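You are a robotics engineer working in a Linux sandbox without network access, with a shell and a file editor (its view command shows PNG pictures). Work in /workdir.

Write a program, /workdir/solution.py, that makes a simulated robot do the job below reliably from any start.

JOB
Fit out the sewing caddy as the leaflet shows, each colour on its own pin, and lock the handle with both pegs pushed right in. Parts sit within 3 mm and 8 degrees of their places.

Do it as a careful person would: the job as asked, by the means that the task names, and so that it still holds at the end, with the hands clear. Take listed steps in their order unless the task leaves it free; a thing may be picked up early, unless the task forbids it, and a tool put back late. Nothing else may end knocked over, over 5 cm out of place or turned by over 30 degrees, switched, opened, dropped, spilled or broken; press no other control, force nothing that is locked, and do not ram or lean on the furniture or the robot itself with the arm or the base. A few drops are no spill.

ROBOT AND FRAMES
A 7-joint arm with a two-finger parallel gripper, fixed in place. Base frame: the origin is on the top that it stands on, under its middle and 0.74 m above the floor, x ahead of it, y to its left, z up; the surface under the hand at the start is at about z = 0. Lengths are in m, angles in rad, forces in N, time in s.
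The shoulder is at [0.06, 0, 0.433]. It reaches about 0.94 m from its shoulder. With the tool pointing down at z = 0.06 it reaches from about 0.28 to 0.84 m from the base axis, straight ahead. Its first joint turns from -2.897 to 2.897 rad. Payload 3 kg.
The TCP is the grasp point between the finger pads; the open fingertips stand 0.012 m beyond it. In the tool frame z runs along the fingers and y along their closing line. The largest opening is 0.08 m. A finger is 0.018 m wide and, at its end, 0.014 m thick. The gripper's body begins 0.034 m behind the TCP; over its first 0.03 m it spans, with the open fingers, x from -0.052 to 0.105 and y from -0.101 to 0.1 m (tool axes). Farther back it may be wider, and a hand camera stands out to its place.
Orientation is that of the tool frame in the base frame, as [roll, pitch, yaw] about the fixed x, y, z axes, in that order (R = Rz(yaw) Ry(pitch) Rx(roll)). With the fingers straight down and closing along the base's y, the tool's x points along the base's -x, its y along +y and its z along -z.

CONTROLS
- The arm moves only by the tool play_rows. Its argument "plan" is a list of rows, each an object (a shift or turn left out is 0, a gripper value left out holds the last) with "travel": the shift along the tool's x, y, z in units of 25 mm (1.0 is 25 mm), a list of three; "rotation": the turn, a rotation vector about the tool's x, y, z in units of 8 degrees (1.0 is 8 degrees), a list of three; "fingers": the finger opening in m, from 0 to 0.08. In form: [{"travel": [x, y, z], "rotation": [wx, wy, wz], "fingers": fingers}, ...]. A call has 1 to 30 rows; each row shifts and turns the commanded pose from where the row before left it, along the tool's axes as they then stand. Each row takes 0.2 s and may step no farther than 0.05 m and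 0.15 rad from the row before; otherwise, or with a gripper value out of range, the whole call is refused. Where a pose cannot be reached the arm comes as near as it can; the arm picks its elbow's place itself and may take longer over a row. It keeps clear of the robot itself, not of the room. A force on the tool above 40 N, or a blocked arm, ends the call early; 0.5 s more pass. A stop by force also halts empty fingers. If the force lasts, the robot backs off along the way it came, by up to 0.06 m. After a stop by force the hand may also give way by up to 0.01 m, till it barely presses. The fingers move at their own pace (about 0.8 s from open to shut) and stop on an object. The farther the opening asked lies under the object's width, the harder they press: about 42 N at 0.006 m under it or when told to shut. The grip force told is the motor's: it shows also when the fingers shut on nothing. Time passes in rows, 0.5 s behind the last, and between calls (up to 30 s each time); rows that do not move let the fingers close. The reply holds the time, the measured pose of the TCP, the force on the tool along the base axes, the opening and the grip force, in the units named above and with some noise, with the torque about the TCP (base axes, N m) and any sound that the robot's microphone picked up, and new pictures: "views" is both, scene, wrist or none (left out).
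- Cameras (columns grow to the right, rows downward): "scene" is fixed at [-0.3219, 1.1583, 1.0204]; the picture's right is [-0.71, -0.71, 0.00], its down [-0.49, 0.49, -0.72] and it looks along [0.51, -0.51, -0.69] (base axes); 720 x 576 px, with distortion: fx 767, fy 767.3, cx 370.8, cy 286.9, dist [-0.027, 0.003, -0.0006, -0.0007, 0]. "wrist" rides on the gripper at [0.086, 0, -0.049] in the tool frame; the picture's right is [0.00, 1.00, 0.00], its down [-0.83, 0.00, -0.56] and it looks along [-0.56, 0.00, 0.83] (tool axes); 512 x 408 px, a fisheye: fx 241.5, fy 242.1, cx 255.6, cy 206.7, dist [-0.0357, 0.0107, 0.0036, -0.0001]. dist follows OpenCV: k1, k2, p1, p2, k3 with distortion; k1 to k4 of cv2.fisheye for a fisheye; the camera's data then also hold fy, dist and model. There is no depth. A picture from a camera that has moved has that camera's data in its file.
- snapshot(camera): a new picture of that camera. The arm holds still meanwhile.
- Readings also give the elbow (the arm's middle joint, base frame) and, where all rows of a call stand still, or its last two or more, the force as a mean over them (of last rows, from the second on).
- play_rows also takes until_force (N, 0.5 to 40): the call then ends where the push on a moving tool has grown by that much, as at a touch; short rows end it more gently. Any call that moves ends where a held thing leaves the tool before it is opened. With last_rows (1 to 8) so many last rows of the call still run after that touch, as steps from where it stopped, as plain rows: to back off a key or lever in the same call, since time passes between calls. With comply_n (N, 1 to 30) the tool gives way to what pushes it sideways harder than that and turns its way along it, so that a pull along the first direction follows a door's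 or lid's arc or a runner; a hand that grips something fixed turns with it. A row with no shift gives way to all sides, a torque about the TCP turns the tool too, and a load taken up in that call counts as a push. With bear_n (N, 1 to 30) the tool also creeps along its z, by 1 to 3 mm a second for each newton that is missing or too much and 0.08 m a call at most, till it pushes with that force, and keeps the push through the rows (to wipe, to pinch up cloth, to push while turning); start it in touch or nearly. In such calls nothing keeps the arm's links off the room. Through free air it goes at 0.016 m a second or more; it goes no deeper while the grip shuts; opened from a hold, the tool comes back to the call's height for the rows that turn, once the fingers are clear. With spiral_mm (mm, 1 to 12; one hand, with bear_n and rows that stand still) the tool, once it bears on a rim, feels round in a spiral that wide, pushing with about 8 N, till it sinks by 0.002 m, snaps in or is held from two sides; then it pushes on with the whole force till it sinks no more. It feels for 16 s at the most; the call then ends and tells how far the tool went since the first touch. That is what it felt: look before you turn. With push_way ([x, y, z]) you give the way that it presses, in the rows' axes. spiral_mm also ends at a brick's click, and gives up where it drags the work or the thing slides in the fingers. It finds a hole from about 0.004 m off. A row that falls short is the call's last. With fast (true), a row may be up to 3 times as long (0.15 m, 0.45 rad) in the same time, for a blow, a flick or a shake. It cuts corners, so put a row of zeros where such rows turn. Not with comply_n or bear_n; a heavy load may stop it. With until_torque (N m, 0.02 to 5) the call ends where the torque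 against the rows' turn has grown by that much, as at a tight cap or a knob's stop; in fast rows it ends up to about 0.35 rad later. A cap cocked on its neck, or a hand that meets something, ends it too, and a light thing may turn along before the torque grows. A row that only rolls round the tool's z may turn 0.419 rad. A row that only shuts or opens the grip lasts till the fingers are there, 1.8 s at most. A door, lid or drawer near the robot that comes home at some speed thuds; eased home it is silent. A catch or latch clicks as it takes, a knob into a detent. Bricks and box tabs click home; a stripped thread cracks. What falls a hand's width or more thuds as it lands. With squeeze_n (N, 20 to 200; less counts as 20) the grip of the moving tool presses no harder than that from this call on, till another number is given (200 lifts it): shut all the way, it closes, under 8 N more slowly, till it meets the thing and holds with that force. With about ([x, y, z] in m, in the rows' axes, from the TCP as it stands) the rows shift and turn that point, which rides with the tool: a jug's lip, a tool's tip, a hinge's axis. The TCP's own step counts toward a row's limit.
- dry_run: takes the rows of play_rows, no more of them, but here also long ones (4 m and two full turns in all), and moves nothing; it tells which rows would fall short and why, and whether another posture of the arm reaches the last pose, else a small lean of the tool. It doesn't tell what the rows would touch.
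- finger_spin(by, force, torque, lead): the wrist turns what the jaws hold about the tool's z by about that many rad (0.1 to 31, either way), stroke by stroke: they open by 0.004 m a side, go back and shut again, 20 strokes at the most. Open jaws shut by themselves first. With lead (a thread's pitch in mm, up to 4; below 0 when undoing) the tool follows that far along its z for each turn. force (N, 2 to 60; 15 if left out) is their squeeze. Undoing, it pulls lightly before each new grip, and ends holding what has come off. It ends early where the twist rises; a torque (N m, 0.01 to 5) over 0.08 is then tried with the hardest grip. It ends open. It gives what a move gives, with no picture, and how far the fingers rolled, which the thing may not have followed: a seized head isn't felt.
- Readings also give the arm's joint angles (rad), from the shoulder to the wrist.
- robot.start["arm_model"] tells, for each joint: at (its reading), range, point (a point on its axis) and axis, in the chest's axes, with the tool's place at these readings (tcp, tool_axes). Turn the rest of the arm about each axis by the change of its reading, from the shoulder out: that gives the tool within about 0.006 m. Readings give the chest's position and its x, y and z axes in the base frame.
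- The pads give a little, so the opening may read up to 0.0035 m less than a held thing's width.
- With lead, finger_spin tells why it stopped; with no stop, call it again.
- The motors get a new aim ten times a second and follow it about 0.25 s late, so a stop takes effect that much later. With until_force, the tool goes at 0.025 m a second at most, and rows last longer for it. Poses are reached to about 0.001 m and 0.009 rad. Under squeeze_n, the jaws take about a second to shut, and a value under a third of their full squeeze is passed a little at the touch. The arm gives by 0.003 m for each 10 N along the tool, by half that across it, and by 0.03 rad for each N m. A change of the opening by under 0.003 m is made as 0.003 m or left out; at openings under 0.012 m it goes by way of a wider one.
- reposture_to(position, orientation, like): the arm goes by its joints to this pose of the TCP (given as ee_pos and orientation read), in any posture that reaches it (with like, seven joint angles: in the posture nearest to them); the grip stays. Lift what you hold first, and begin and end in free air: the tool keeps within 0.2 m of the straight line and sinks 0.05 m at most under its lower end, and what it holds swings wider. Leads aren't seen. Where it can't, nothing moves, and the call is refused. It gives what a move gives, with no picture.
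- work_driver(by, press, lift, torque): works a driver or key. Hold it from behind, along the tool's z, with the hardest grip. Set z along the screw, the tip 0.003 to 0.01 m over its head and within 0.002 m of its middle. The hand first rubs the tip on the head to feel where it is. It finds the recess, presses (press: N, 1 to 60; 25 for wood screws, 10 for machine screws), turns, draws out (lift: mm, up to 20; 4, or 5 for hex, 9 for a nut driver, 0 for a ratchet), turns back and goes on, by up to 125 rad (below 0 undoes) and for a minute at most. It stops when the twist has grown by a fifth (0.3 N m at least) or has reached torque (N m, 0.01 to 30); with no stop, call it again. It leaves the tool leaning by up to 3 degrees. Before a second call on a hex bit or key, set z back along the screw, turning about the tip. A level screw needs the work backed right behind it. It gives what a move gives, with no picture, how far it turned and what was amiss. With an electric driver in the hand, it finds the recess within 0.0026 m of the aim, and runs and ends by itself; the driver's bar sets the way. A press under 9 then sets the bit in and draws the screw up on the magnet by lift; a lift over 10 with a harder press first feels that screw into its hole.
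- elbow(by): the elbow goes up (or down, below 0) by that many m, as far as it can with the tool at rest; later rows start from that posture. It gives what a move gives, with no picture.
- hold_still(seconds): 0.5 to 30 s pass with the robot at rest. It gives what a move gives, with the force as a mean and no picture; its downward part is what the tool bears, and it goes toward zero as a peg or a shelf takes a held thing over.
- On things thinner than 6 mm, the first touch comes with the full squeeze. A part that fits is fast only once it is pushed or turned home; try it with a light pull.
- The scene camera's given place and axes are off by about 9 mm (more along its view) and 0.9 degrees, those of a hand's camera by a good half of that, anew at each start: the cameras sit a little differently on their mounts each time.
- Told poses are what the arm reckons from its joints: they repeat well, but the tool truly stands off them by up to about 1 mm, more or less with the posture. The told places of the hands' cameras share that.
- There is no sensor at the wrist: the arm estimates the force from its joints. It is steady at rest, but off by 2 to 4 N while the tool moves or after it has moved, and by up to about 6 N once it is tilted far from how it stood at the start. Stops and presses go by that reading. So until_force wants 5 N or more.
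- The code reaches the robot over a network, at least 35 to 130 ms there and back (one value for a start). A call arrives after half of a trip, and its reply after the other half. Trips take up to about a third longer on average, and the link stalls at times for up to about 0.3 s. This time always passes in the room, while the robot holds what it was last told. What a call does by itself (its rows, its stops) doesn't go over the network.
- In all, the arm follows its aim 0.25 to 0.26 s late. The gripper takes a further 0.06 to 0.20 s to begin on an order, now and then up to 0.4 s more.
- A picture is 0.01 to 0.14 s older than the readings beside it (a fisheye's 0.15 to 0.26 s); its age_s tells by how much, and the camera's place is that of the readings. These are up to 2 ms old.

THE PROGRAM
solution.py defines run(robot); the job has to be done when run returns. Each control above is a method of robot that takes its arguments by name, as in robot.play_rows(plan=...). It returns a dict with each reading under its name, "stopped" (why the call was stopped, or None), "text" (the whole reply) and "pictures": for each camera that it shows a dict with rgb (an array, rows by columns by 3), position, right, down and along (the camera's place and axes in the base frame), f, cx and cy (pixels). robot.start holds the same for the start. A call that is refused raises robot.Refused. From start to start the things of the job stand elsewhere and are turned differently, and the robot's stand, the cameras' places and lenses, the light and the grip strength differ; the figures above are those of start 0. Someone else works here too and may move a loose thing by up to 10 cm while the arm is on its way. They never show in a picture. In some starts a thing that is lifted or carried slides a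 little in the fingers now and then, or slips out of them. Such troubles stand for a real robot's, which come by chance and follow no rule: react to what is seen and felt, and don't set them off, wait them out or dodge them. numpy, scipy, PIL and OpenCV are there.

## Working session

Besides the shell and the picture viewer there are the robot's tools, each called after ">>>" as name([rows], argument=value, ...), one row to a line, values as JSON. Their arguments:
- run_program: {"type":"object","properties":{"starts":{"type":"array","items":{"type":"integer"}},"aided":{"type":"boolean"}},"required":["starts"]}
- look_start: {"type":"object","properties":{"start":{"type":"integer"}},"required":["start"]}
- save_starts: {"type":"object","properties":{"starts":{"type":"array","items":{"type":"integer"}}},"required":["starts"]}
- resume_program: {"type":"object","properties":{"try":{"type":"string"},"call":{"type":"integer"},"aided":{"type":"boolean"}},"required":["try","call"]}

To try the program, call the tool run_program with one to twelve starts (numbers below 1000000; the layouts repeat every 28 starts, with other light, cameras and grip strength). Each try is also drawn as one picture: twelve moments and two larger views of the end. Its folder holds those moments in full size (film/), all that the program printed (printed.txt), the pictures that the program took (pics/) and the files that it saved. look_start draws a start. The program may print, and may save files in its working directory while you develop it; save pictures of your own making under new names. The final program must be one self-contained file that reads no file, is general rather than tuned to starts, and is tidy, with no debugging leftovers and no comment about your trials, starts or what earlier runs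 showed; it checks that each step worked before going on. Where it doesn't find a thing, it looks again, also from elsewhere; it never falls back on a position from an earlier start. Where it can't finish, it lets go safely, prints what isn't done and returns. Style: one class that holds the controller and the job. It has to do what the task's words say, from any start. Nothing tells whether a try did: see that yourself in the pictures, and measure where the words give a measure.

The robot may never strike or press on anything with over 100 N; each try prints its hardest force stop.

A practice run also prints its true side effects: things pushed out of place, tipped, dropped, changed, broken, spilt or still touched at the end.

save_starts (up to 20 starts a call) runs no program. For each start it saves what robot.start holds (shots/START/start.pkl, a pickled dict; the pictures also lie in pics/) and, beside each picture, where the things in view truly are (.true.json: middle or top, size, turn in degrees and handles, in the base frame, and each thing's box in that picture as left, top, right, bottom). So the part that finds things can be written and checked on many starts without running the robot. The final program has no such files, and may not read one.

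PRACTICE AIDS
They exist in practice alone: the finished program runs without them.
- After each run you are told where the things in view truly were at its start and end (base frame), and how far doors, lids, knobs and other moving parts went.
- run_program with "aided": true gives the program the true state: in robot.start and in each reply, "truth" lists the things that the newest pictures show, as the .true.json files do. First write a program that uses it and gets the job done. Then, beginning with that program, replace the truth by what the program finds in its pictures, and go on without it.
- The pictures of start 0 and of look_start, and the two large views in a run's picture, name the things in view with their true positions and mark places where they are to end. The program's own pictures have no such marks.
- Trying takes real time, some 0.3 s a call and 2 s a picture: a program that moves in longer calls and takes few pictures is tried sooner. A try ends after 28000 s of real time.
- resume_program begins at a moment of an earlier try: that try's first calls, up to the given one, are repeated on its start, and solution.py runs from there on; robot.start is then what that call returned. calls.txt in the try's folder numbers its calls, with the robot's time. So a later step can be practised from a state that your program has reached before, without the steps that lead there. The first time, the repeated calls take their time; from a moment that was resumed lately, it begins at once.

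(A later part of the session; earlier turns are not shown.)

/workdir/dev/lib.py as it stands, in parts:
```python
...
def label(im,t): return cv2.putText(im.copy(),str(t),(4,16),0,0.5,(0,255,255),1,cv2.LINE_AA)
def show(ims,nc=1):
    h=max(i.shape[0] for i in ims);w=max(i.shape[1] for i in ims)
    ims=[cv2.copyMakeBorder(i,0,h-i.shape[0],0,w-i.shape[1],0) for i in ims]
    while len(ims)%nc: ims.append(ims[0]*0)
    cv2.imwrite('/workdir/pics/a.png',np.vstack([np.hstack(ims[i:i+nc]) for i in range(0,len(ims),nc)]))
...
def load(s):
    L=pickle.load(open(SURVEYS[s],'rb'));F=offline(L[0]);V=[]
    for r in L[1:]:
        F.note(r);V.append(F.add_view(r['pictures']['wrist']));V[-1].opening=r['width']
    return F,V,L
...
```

```bash
cd /workdir/dev; cat src/40_fit.py src/45_look.py src/50_plan.py src/60_hand.py
```

```text
    # ------------------------------------------------------------ seeing

    def add_view(self, picture, on_hand=True):
        """Keeps a picture. For the hand's camera, its told place and the tool's reading are averaged."""
        light = cv2.GaussianBlur((picture["rgb"].astype(np.float32) / 255) ** GAMMA, (0, 0), 0.6)
        tool = blend(self.tool, told_camera(picture) @ inverse(self.told_mount), 0.5) if on_hand else self.tool
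        view = SimpleNamespace(
            lens=picture, light=light, on_hand=on_hand, tool=tool, opening=self.opening, nudge=np.zeros(6),
            slack=slack(0.2, 0.2, 0.07, 0.07) if on_hand else slack(10, 15, 1, 1))
        self.views = self.views[-11:] + [view]
        return view

    def look(self):
        """A picture of the hand's camera, taken at rest."""
        self.play([{}] * 2, views="wrist")
        return self.add_view(self.reply["pictures"]["wrist"])

    def camera(self, view):
        return (view.tool @ self.mount if view.on_hand else told_camera(view.lens)) @ twist(view.nudge)

    @staticmethod
    def placed(item, view):
        return view.tool @ item.pose if item.held else item.pose

    def in_sight(self, points, view):
        """Which points lie in the picture and behind no known thing."""
        camera, lens = self.camera(view), view.lens
        pixels, eye = project(lens, camera, points), camera[:3, 3]
        seen = ((pixels > 4) & (pixels < np.array(view.light.shape[1::-1]) - 5)).all(1)
        if view.on_hand:
            seen &= norm(pixels - (lens["cx"], lens["cy"]), axis=1) < 1.01 * lens["f"]
        screens = [(other.shape, self.placed(other, view)) for other in self.things
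                   if other.pose is not None and other is not self.fixtures]
        for shape, where in screens + [(BODY, view.tool), (fingers(view.opening), view.tool)]:
            rays = points[seen] - eye
            seen[seen] = cast(shape, where, eye, unit(rays))[0] > norm(rays, axis=1) - 1.5 * MM
        return seen

    def edges(self, item, view, spacing=3.5):
        """The visible points and directions of a thing's outline, about `spacing` pixels apart."""
        where, eye = self.placed(item, view), self.camera(view)[:3, 3]
        away = max(norm(apply(where, item.shape.middle) - eye), 1.2 * item.shape.radius)
        points, tangents = outline(item.shape, where, eye, spacing * away / view.lens["f"])
        points = apply(where, points)
        seen = self.in_sight(points, view)
        return points[seen], tangents[seen] @ where[:3, :3].T

    def match(self, view, camera, points, tangents, reach):
        """Finds the best edge within `reach` pixels across each outline point.

        Gives how far it is, how that changes as the point moves, and how much it is to be trusted.
        """
        pixels = project(view.lens, camera, points)
        spans = (project(view.lens, camera, points[:, None] + 1e-6 * np.eye(3)) - pixels[:, None]) / 1e-6
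        ways = unit((spans * tangents[..., None]).sum(1))
        normals = ways[:, ::-1] * (1, -1)
        ticks = np.arange(-reach - 1, reach + 1.01, 0.5)
        lines = pixels[:, None] + ticks[:, None] * normals[:, None]
        profile = sum(sample(view.light, lines + side * ways[:, None]) for side in (-1.2, 0, 1.2)) / 3
        profile /= (profile.mean((1, 2), keepdims=True) + 0.003) ** 0.7
        slope = norm(profile[:, 2:] - profile[:, :-2], axis=2)
        before, peak, after = slope[:, :-2], slope[:, 1:-1], slope[:, 2:]
        merit = peak * (peak >= before) * (peak > after) * np.exp(-2 * (ticks[2:-2] / reach) ** 2)
        best = np.arange(len(points)), merit.argmax(1)
        between = 0.25 * (before - after)[best] / ((before - 2 * peak + after)[best] - 1e-9)
        offsets = ticks[2:-2][best[1]] + np.clip(between, -0.5, 0.5)
        trust = np.clip((peak[best] - 0.04) / 0.16, 0, 1) * (merit[best] > 0) / (1 + (4 * offsets / reach) ** 2)
        return offsets, (spans * normals[:, None]).sum(2), trust

    def refine(self, slacks, views, reaches=(4, 3, 2, 1.5), calibrate=False):
        """Fits things, given as pairs with their slack, to the edges in the views.

        With `calibrate`, the place of the hand's camera is fitted too, helped by the finger pads.
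        """
        sigma = np.concatenate([given for _, given in slacks] + [view.slack for view in views]
                               + [slack(6, 8, 0.7, 0.7) if calibrate else FIXED])
        moved = np.array([np.zeros(6) for _ in slacks] + [view.nudge for view in views] + [np.zeros(6)])
        for reach in reaches:
            normal, pull = np.diag(sigma ** -2), -moved.ravel() / sigma ** 2
            pivots = [pose(place=apply(item.pose, item.shape.middle)) for item, _ in slacks]
            for j, view in enumerate(views, len(slacks)):
                marks = [(*self.edges(item, view), i, item.held) for i, (item, _) in enumerate(slacks)]
                if calibrate and view.on_hand:
                    points, tangents = pad_edges(view.opening)
                    marks.append((apply(view.tool, points), tangents @ view.tool[:3, :3].T, None, True))
                for points, tangents, i, held in marks:
                    camera = view.tool @ self.mount if held and view.on_hand else self.camera(view)
                    offsets, slopes, trust = self.match(view, camera, points, tangents, reach)
                    jacobian = np.zeros((len(points), len(moved), 6))
                    if i is not None:
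                        jacobian[:, i] = levers(view.tool @ pivots[i] if held else pivots[i], points, slopes)
                    jacobian[:, j] = -levers(camera, points, slopes) * (not held)
                    jacobian[:, -1] = -levers(camera, points, slopes) * view.on_hand
                    jacobian = jacobian.reshape(-1, len(sigma))
                    normal += jacobian.T @ (jacobian * trust[:, None])
                    pull += jacobian.T @ (trust * offsets)
            steps = np.linalg.solve(normal, pull).reshape(-1, 6)
            moved += steps
            for (item, _), pivot, step in zip(slacks, pivots, steps):
                item.pose = pivot @ twist(step) @ inverse(pivot) @ item.pose
            for view, nudge in zip(views, moved[len(slacks):]):
                view.nudge = nudge.copy()
            self.mount = self.mount @ twist(steps[-1])

    def view_from(self, target, away, heading=None, lean=20 * DEG):
        """Looks at a point from this far, with the camera's side toward the heading if that can be."""
        reach = shift(*-(CAMERA_PLACE + away * CAMERA_RAY))
        goals = shift(*target) @ SPINS @ turn("y", -lean) @ FLIP @ reach
        cost, joints = self.rate(goals[:, None], self.opening)
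        side = self.tool[:2, 0] if heading is None else heading[:2]
        cost -= 2 * SPINS[:, :2, 0] @ unit(side)
        for best in np.argsort(cost)[:3]:
            if np.isfinite(cost[best]) and self.travel(goals[best], joints[best]):
                return self.look()
        return None

    def set_mat(self, where):
        self.mat.pose = self.fixtures.pose = where
        self.leaflet.pose = where @ LEAFLET_ON_MAT


    # ------------------------------------------------------------ planning

    def best_way(self, part, places, paths, opening, extra=0):
        cost, joints = self.rate(np.stack(paths, 1), opening, part)
        best = np.argmin(cost + extra)
        return Way((cost + extra)[best], places[best], paths[0][best], joints[best])

    def best_pick(self, part, hold):
        """The best way to take the part with a hold, which is the tool's pose in the part's frame.

        A divider may be rocked a little in its rests, which lets the hand lean off what is near.
        """
        places, extra = part.pose @ part.alike, 0
        if "divider" in part.name:
            places, extra = (part.pose @ ROCKS[:, None] @ part.alike).reshape(-1, 4, 4), np.arange(6) > 1
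        goals = places @ hold
        backs = [goals @ shift(z=-HOVER * share) for share in (1, 0.5, 0.2)]
        return self.best_way(part, places, [*backs, shift(z=0.04) @ goals, goals], part.width + PLAY, extra)

    def best_place(self, part, hold, places, entry):
        """The best of the places to bring the part to, coming along its z from beyond the entry."""
        goals = places @ hold
        backs = [places @ shift(z=back) @ hold for back in (entry + 12 * MM, entry / 2)]
        return self.best_way(part, places, [*backs, shift(z=0.04) @ backs[0], goals @ shift(z=-0.03), goals],
                             part.width + PLAY / 2)

    def plan(self, part, places, entry):
        """The hold that best serves both to take the part and to bring it to one of the places."""
        holds = [(0.4 * rank, shift(x, 0, z) @ turn("x", roll) @ turn("y", lean) @ FLIP @ shift(z=-back))
                 for rank, (x, z, back, roll) in enumerate(part.holds) for lean in np.union1d(LEANS, -LEANS)]
        floors = [cost + tilt_cost(part.pose @ part.alike @ hold).min() + tilt_cost(places @ hold).min()
                  for cost, hold in holds]
        least, best = np.inf, None
        for k in np.argsort(floors):
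            if floors[k] + 0.3 >= least:
                break
            cost, hold = holds[k]
            pick = self.best_pick(part, hold)
            if cost + pick.cost < least:
                cost += pick.cost + self.best_place(part, hold, places, entry).cost
                if cost < least:
                    least, best = cost, (hold, pick)
        return best

    def seats(self, part):
        return self.caddy.pose @ part.seat @ part.alike[:len(SPINS)]

    # ------------------------------------------------------------ handling

    def take(self, part, hold, pick):
        """Picks the part up; tells whether it is in the hand."""
        variant = inverse(part.pose) @ pick.where
        self.grip(part.width + PLAY + 6 * MM * (abs(hold[2, 1]) > 0.1))
        if not self.travel(pick.first, pick.joints):
            return False
        self.refine([(part, RESTING)], [self.look()], (6, 4, 3, 2, 1.5))
        goal = part.pose @ variant @ hold
        self.move(goal @ shift(z=-HOVER / 2), rest=1)
        self.trace("near", goal)
        if not self.move(goal, pace=2 * MM, until_force=7):
            self.trace("stopped", goal)
            self.move(goal @ shift(z=-HOVER))
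            return False
        self.trace("down", goal)
        part.pose = twist(untwist(inverse(self.tool) @ goal) * (1, 0, 1, 0, 1, 0)) @ inverse(hold)
        part.held = True
        self.grip(0)
        self.trace("shut", goal)
        self.move(shift(z=25 * MM) @ self.tool, pace=3 * MM, rest=0)
        self.trace("lifted", goal)
        return self.opening > part.width - 5 * MM

    def bring(self, part, seat):
        """Carries the part to its seat, puts it in and lets go."""
        way = self.best_place(part, inverse(part.pose), self.seats(part), part.entry)
        if not (np.isfinite(way.cost) and self.travel(way.first, way.joints)):
            return False
        seat = inverse(self.caddy.pose) @ way.where
        for above in (4 * MM, 3 * MM):
            before = self.caddy.pose, part.pose
            self.refine([(self.caddy, STEADY), (part, IN_HAND)], [self.look()], (5, 3, 2, 1.5))
            print("  dcaddy", fmt(inverse(before[0]) @ self.caddy.pose), "dpart", fmt(part.pose @ inverse(before[1])))
            goal = self.caddy.pose @ seat @ inverse(part.pose)
            self.move(self.caddy.pose @ seat @ shift(z=part.entry + above) @ inverse(part.pose), pace=2 * MM)
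            self.trace("over", goal)
        self.move(self.caddy.pose @ seat @ shift(z=-1.5 * MM) @ inverse(part.pose), pace=1.5 * MM, until_force=6)
        self.trace("in", goal)
        left = (inverse(self.caddy.pose @ seat) @ self.tool @ part.pose)[2, 3]
        if left > 2.5 * MM:
            way = -part.pose[:3, 2]
            self.play([{}] * 5, bear_n=10, spiral_mm=3, push_way=list(way))
            print("  ", self.reply["text"][:600])
            self.trace("spiral", goal)
        self.look()
        part.pose, part.held = self.tool @ part.pose, False
        self.grip(part.width + PLAY / 2)
        self.move(self.tool @ shift(z=-40 * MM), pace=5 * MM, rest=0)
        return True

    def set_down(self, part, places):
        """Stands the held part at one of the places."""
        way = self.best_place(part, inverse(part.pose), places, 5 * MM)
        if not (np.isfinite(way.cost) and self.travel(way.first, way.joints)):
            return False
        before = part.pose
        self.refine([(part, IN_HAND)], [self.look()], (5, 3, 2, 1.5))
        print("  dpart", fmt(part.pose @ inverse(before)))
        goal = way.where @ inverse(part.pose)
        self.move(shift(z=8 * MM) @ goal, pace=3 * MM)
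        self.move(shift(z=-2 * MM) @ goal, pace=1 * MM, until_force=5)
        self.trace("set", goal)
        part.pose, part.held = way.where, False
        self.grip(self.opening + PLAY)
        self.move(self.tool @ shift(z=-40 * MM), pace=5 * MM)
        self.refine([(part, RESTING)], [self.look()], (5, 3, 2, 1.5))
        print("  stands", fmt(inverse(way.where) @ part.pose))
        return True
```

```bash
cd /workdir/dev; cat devtail.py lib.py x_man.py mk.sh fake.py ov.py
```

```text
import pickle, time
np.set_printoptions(precision=2,suppress=True,linewidth=200)
def fmt(T): 
    return np.r_[T[:3,3]*1e3,np.degrees(Rotation.from_matrix(T[:3,:3]).as_euler('xyz'))]
def mat_from_truth(T):
    g={t['name']:t for t in T}
    l=np.array(g['long divider']['centre']);h=np.array(g['carrying handle']['centre'])
    yaw=np.arctan2(*(h-l)[1::-1])-np.arctan2(-105,-338)
    return shift(l[0],l[1],0)@turn('z',yaw)@shift(0,-0.0155,0)
def truth(r):
    T=r['truth'];return T['things'] if isinstance(T,dict) else T
def caddy_truth(T):
    c=[t for t in T if t['name']=='sewing caddy'][0]
    return shift(*c['centre'])@turn('z',c['yaw']*DEG)@shift(z=-0.033)
NAMES={'pincushion':'pincushion','steel thimble':'thimble','needle case':'needle case','wound bobbin':'bobbin','carrying handle':'handle','locking peg':'peg','long divider':'long divider','cross divider':'cross divider',**{c+' cotton reel':c+' reel' for c in PINS}}
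def set_truth(F,T,only_upright=True):
    for p in F.parts:p.pose=None
    for t in T:
        if t['name'] not in NAMES or t['name']=='locking peg' or t['tilt']>1:continue
        p=[p for p in F.parts if p.name==NAMES[t['name']] and p.pose is None][0]
        p.pose=shift(*t['centre'])@turn('z',t['yaw']*DEG)@shift(*-p.shape.middle)
def trace(F,t,goal):
    r=F.reply;print('  %-7s t%.0f'%(t,r['time']),fmt(inverse(goal)@F.tool).round(1),'F',r['wrist_force'],'w %.1f'%(r['width']*1e3),(r['stopped'] or '')[:40],[k for k in r if 'sound' in k and r[k]] or '')
CaddyFitter.trace=trace
_look=CaddyFitter.look
LOG=[]
def look(F):
    v=_look(F);LOG.append(F.reply);return v
CaddyFitter.look=look
STATES=[]
_refine=CaddyFitter.refine
def refine(F,slacks,views,*a,**k):
    _refine(F,slacks,views,*a,**k)
    STATES.append(dict(n=len(LOG)-1,tag=[i.name for i,_ in slacks],mount=F.mount,nudge=views[-1].nudge,things=[(t.pose,t.held) for t in F.things]))
CaddyFitter.refine=refine
def dump():pickle.dump((LOG,STATES),open('log.pkl','wb'))
import sys,glob,pickle,time,os;sys.path.insert(0,'/workdir/dev')
_src=''.join(open(f).read() for f in sorted(glob.glob('/workdir/dev/src/*.py')))
open('/workdir/dev/built.py','w').write(_src)
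exec(compile(_src,'/workdir/dev/built.py','exec'))
np.set_printoptions(precision=2,suppress=True,linewidth=200)
def fmt(T): 
    return np.r_[T[:3,3]*1e3,np.degrees(Rotation.from_matrix(T[:3,:3]).as_euler('xyz'))]
def offline(start):
    return CaddyFitter(SimpleNamespace(start=start))
def draw(F,v,items,zoom=2,size=None,at=None):
    im=cv2.resize((255*(v.lens['rgb']/255.)**0.7).astype(np.uint8)[:,:,::-1],None,fx=zoom,fy=zoom,interpolation=cv2.INTER_CUBIC);U=[np.zeros((0,2))]
    for it in items:
        if it.pose is None:continue
        P,T=F.edges(it,v,8/zoom);uv=project(v.lens,F.camera(v),P);U.append(uv)
        for u in uv:cv2.circle(im,tuple(np.round(((u+0.5)*zoom-0.5)*4).astype(int)),4,(0,255,0),-1,cv2.LINE_AA,2)
    if size:
        c=(project(v.lens,F.camera(v),at) if at is not None else np.vstack(U).mean(0) if len(np.vstack(U)) else np.zeros(2))*zoom
        return cv2.getRectSubPix(im,size if isinstance(size,tuple) else (size,size),(float(c[0]),float(c[1])))
    return im
def label(im,t): return cv2.putText(im.copy(),str(t),(4,16),0,0.5,(0,255,255),1,cv2.LINE_AA)
def show(ims,nc=1):
    h=max(i.shape[0] for i in ims);w=max(i.shape[1] for i in ims)
    ims=[cv2.copyMakeBorder(i,0,h-i.shape[0],0,w-i.shape[1],0) for i in ims]
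    while len(ims)%nc: ims.append(ims[0]*0)
    cv2.imwrite('/workdir/pics/a.png',np.vstack([np.hstack(ims[i:i+nc]) for i in range(0,len(ims),nc)]))
exec(open('/workdir/dev/devtail.py').read())
SURVEYS={int(f.split('start')[1].split('/')[0]):f for f in sorted(glob.glob('/workdir/runs/00[89]_start*/log.pkl')) if 'start8' not in f}
def load(s):
    L=pickle.load(open(SURVEYS[s],'rb'));F=offline(L[0]);V=[]
    for r in L[1:]:
        F.note(r);V.append(F.add_view(r['pictures']['wrist']));V[-1].opening=r['width']
    return F,V,L
import json
def shot(s):
    st=pickle.load(open(f'/workdir/shots/{s}/start.pkl','rb'));F=offline(st)
    T=json.load(open(glob.glob(f'/workdir/shots/{s}/pics/*scene*.true.json')[0]));T=T['things'] if isinstance(T,dict) else T
    return F,T,st
def why(F,G,opening,part=None):
    out=[]
    for nm,pts in (('palm',F.palm_points),('tips',skin(fingers(opening),4.5*MM))):
        P=apply(G,pts)
        for o in F.obstacles():
            if o is part and nm=='tips':continue
            d=distance(o.shape,o.pose,P,.02)
            if d.min()<(.008 if nm=='palm' else .002):out.append('%s/%s %.0f@%s'%(nm,o.name,d.min()*1e3,(pts[d.argmin()]*1e3).round().astype(int)))
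    j,m=F.postures(G[None]);return 'm%.2f q4 %.2f '%(m[0],j[0,3])+'; '.join(out)
def replay(run):
    L,S=pickle.load(open(glob.glob(f'/workdir/runs/{run}*/log.pkl')[0],'rb'));return L,S
def restore(L,st):
    F=offline(L[0]);r=L[st['n']];F.note(r);v=F.add_view(r['pictures']['wrist']);F.mount=st['mount'];v.nudge=st['nudge'].copy()
    for t,(p,h) in zip(F.things,st['things']):t.pose,t.held=p,h
    return F,v
def setup(robot):
    F=CaddyFitter(robot);LOG.append(robot.start);T=truth(robot.start)
    M=mat_from_truth(T);F.set_mat(M);F.caddy.pose=caddy_truth(T);set_truth(F,T);V=[]
    for (x,y),away,h,lean,op in (((0,-140),.26,-90,20,.08),((0,-140),.22,45,5,.05),((30,-140),.22,180,35,.015),((-30,-140),.22,0,25,.03)):
        F.grip(op);V.append(F.view_from(apply(M,(x*MM,y*MM,.02)),away,(M@turn('z',h*DEG))[:3,0],lean*DEG))
    g=np.arange(-15,15.1,1.5)*MM;G=np.stack(np.meshgrid(g,g,g),-1).reshape(-1,1,3);sc=0
    for v in V[:4]:
        P,t=pad_edges(v.opening);out=np.repeat([[0,0,1],[0,1,0],[-1,0,0],[0,0,1],[0,-1,0],[-1,0,0]],8,0)*MM;im=np.log(v.light.sum(2)+.02)
        sc=sc+(sample(im,project(v.lens,F.mount,P+out-G))-sample(im,project(v.lens,F.mount,P-out-G))).mean(1)
    F.mount=shift(*G[sc.argmax(),0])@F.mount
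    F.refine([],V,(3,2),True);C=F.caddy.pose
    F.refine([(F.caddy,slack(3,2,2,1))],V,(5,4,3,2,1.5),True)
    F.refine([(F.caddy,slack(3,2,2,1))],V,(3,2,1.5),True)
    print('mount',fmt(inverse(F.told_mount)@F.mount),'dcaddy',fmt(inverse(C)@F.caddy.pose))
    return F
def job(F,p):
    print(p.name);r=F.plan(p,F.seats(p),p.entry)
    if r is None:print('no plan');return
    if F.take(p,*r):print(F.bring(p,None))
def run(robot):
    F=setup(robot);P=F.parts;M=F.mat.pose
    try:
        job(F,P[0]);job(F,P[2])
        park=M@shift(-.04,.035,.009)@HALF_TURNS;r=F.plan(P[13],park,.005);print('park',fmt(r[0]))
        if F.take(P[13],*r):F.set_down(P[13],park)
        for k in (1,12,13):job(F,P[k])
    finally:dump()
#!/bin/bash
cd /workdir/dev; if [ -n "$1" ]; then cat src/*.py devtail.py "$@" > ../solution.py; else cat src/*.py > ../solution.py; fi
python -m py_compile ../solution.py && wc -l ../solution.py
"""kinematic stand-in to catch crashes: python fake.py START"""
import sys,os,runpy,copy
from lib import *
class Refused(Exception):pass
class Fake:
    Refused=Refused
    def __init__(s,n):
        s.F,T,st=shot(n);s.start=st;st['truth']=T;s.T=s.F.tool;s.j=s.F.joints;s.w=st['width'];s.t=0;s.n=0
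    def reply(s,views=None):
        j,m=s.F.postures(s.T[None],s.j[None]);s.j=j[0];s.n+=1
        r={'orientation':list(Rotation.from_matrix(s.T[:3,:3]).as_euler('xyz')),'ee_pos':list(s.T[:3,3]),'joint angles':list(s.j),'width':s.w,'stopped':None,'time':s.t,'wrist_force':[0,0,0],'torque':[0,0,0],'gripper_force':0,'text':'','pictures':{},'truth':s.start['truth']}
        if m[0]<0:r['out of reach']=1;print('FAKE: out of reach')
        if views:
            p=dict(s.start['pictures']['wrist']);C=s.T@s.F.told_mount
            p.update(rgb=p['rgb']*0+100,position=list(C[:3,3]),right=list(C[:3,0]),down=list(C[:3,1]),along=list(C[:3,2]));r['pictures']={'wrist':p,'scene':s.start['pictures']['scene']}
        return r
    def play_rows(s,plan,views=None,**o):
        assert 1<=len(plan)<=30
        for r in plan:
            t=np.array(r.get('travel',[0,0,0]))*.025;w=np.array(r.get('rotation',[0,0,0]))*8*DEG;assert norm(t)<=.05 and norm(w)<=.15
            s.T=s.T@twist(np.r_[t,w]);s.t+=.2
            if 'fingers' in r:s.w=r['fingers'] if r['fingers']>0 else max(s.w-.011,0)
        s.t+=.5;return s.reply(views)
    def reposture_to(s,position,orientation,like):
        s.T=pose(Rotation.from_euler('xyz',orientation).as_matrix(),position);s.j=np.array(like);s.t+=3;return s.reply()
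    def hold_still(s,seconds):return s.reply()
if __name__=='__main__':
    os.makedirs('/tmp/fake',exist_ok=True);os.chdir('/tmp/fake');R=Fake(int(sys.argv[1]))
    runpy.run_path('/workdir/solution.py')['run'](R);print('calls',R.n,'time',R.t)
"""ov.py RUN "indices" zoom ncol [size]: overlays of logged fits"""
from lib import *
L,S=replay(sys.argv[1])
if len(sys.argv)==2:
    print(' | '.join('%d:%s'%(i,'+'.join(s['tag'])) for i,s in enumerate(S)));sys.exit()
ims=[];zoom=float(sys.argv[3])
for k in eval(sys.argv[2]):
    F,v=restore(L,S[k]);items=[t for t in F.things if t.name in S[k]['tag']]
    if len(sys.argv)>5:
        it=items[-1];it=[t for t in F.things if t.held][0] if any(t.held for t in F.things) else it
        im=draw(F,v,items,zoom,int(sys.argv[5]),apply(F.placed(it,v),it.shape.middle))
    else:im=draw(F,v,items,zoom)[:int(340*zoom)]
    ims.append(label(im,k))
show(ims,int(sys.argv[4]))
```

View /workdir/start0/pics/000_scene.png

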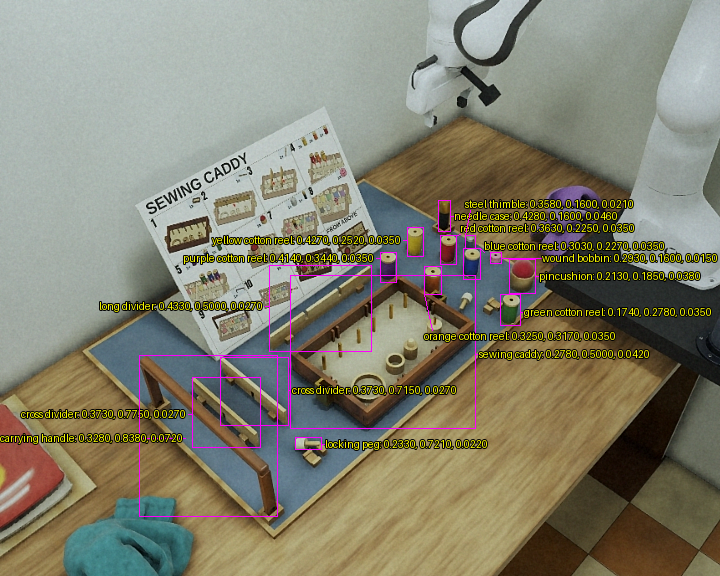

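```bash
cd /workdir/dev; cat > t20.py <<'EOF'
from lib import *
ims=[]
for s in eval(sys.argv[1]):
    st=pickle.load(open(f'/workdir/shots/{s}/start.pkl','rb'));p=st['pictures']['scene']
    ims.append(label(cv2.resize(p['rgb'][:,:,::-1],None,fx=float(sys.argv[2]),fy=float(sys.argv[2]),interpolation=cv2.INTER_AREA),'%d %s'%(s,np.round(p['position'],2))))
show(ims,int(sys.argv[3]))
EOF
OMP_NUM_THREADS=1 python t20.py "range(0,28)" 0.42 6; cat x_survey.py; python - <<'EOF'
import pickle
st=pickle.load(open('/workdir/shots/5/start.pkl','rb'))
print(st.keys()); print({k:v for k,v in st['pictures']['scene'].items() if k!='rgb'}); print(st['text'][:1500])
EOF
```

```text
def run(robot):
    F=CaddyFitter(robot);log=[robot.start]
    T=robot.start['truth'];T=T['things'] if isinstance(T,dict) else T
    M=mat_from_truth(T);F.set_mat(M)
    F.things.append(thing('all',solid(box(-360,440,-400,60,0,90,'a'),box(-350,-325,-240,60,0,140,'a')),M))
    for (x,y),away,h,lean,op in (((290,-90),.27,180,20,.08),((260,-170),.30,-90,15,.08),((0,-140),.26,-90,20,.05),((-230,-150),.29,-135,15,.03),((-200,-120),.27,0,15,.08),((0,-140),.25,45,5,.015),((30,-140),.25,180,35,.0),((330,-70),.22,-45,15,.08),((200,-270),.25,135,20,.08)):
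        if abs(op-F.opening)>.004:F.grip(op)
        t=F.reply['time']
        v=F.view_from(apply(M,(x*MM,y*MM,.02)),away,(M@turn('z',h*DEG))[:3,0],lean*DEG)
        if v is None:print('no view',x,y,F.reply['text'][:300]);continue
        log.append(F.reply)
    pickle.dump(log,open('log.pkl','wb'))
    print(F.reply['time'])
dict_keys(['stopped', 'text', 'time', 'ee_pos', 'orientation', 'wrist_force', 'torque', 'width', 'gripper_force', 'joint angles', 'elbow', 'chest position', 'chest axes', 'pictures', 'arm_model'])
{'position': array([0.9266, 0.0421, 0.8706]), 'right': array([-0.5978,  0.8016,  0.    ]), 'down': array([ 0.6566,  0.4897, -0.5737]), 'along': array([-0.4599, -0.343 , -0.8191]), 'f': 544.3, 'cx': 370.8, 'cy': 286.9, 'fy': 544.6, 'dist': array([-0.027 ,  0.003 , -0.0006, -0.0007,  0.    ]), 'model': 'radial', 'age_s': 0.044}
time: 0.0
ee_pos: [0.2253, -0.4576, 0.3091]
orientation: [-3.14, 0.0, -3.14]
wrist_force: [0.0, 0.0, 0.0]
torque: [0.0, 0.0, 0.0]
width: 0.0802
gripper_force: 0.1
joint angles: [-1.194, -0.002, -0.03, 2.419, -0.002, 0.723, -1.225]
elbow: [0.088, -0.077, 0.749]
chest position: [0.0001, -0.0001, 0.433]
chest axes: [[1.0, -0.0004, 0.0], [0.0004, 1.0, 0.0], [0.0, 0.0, 1.0]]
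```

View /workdir/pics/a.png

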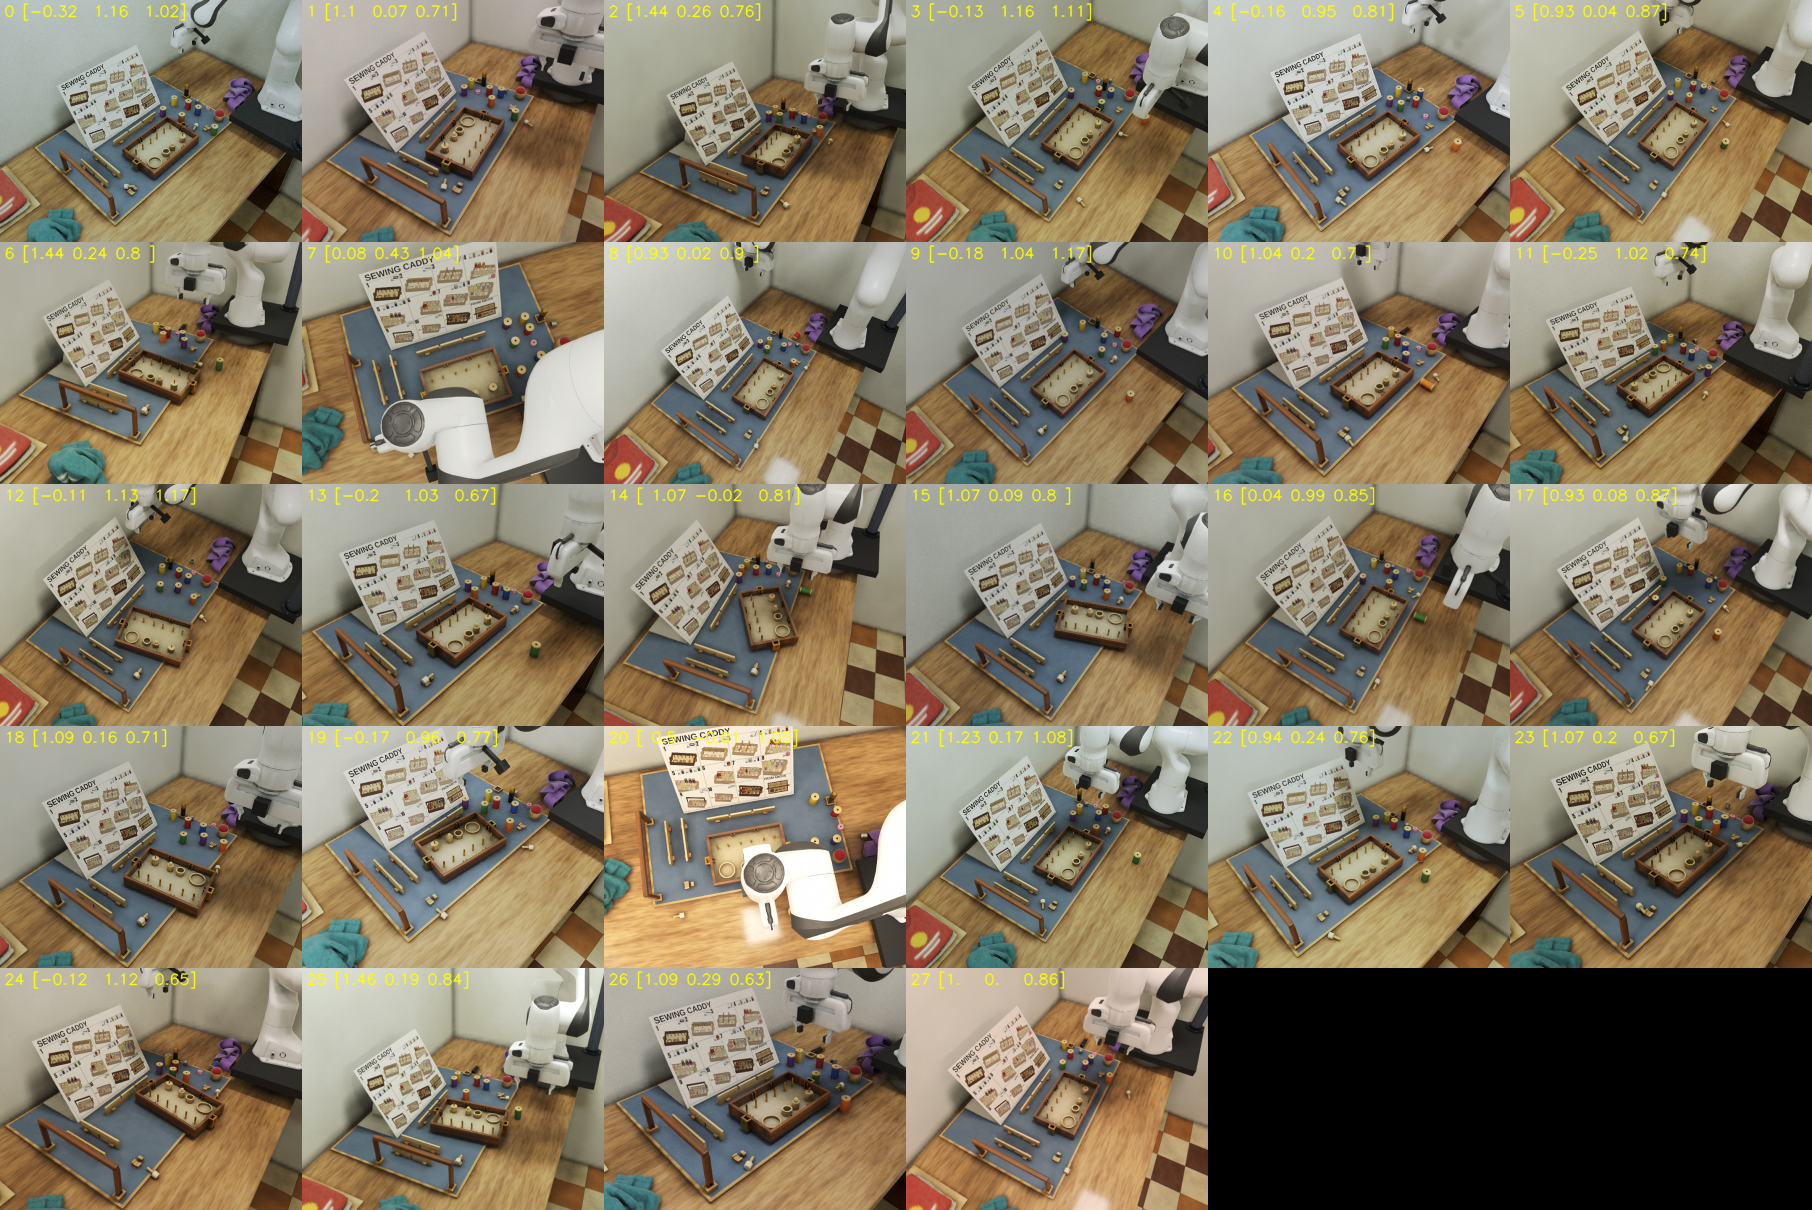

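```bash
cd /workdir/dev; grep -l cols.pkl *.py; cat $(grep -l cols.pkl *.py | head -1); grep -l cal0.pkl *.py; cat t16.py; python - <<'EOF'
import pickle
c=pickle.load(open('/workdir/dev/cal0.pkl','rb'));print(type(c),list(c)[:3], type(list(c.values())[0]), [type(x) for x in list(c.values())[0]])
EOF
```

```text
t10.py
t9.py
from lib import *
S=pickle.load(open('cols.pkl','rb'))
for c,x in S.items():
    h=cv2.cvtColor((x[None,:,:3]/255).astype(np.float32),cv2.COLOR_RGB2HSV)[0]
    m=np.degrees(np.angle(np.exp(1j*np.radians(h[:,0])).mean()));h[:,0]=(h[:,0]-m+180)%360-180+m
    print('%-7s'%c,'%6d'%len(x),'H',np.percentile(h[:,0],[3,15,50,85,97]).round(0),'S',np.percentile(h[:,1],[3,15,50,85,97]),'V',np.percentile(h[:,2],[3,15,50,85,97]))
t5.py
t6.py
t7.py
t9.py
from lib import *
for s in range(28):
    F,T,st=shot(s);M=mat_from_truth(T)
    o=[]
    for t in T:
        if t['name']=='locking peg' or t['tilt']>1 or t['name'] in('wound bobbin','sewing caddy'):o.append('%s %s y%d t%d'%(t['name'].split()[-1][:5] if 'reel' not in t['name'] else t['name'][:3],(apply(inverse(M),t['centre'])*1e3).round().astype(int),(t['yaw']-fmt(M)[5]+180)%360-180,t['tilt']))
    print(s,'A' if M[1,3]>0 else 'B',' | '.join(o))
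<class 'dict'> [0, 1, 4] <class 'tuple'> [<class 'numpy.ndarray'>, <class 'numpy.ndarray'>, <class 'numpy.ndarray'>]
```

```bash
cd /workdir/dev; cat > t21.py <<'EOF'
from lib import *
F,V,L=load(int(sys.argv[1]))
show([label(v.lens['rgb'][:,:,::-1],i) for i,v in enumerate(V)],3)
EOF
OMP_NUM_THREADS=1 python t21.py 10
```

```text
(no output)
```

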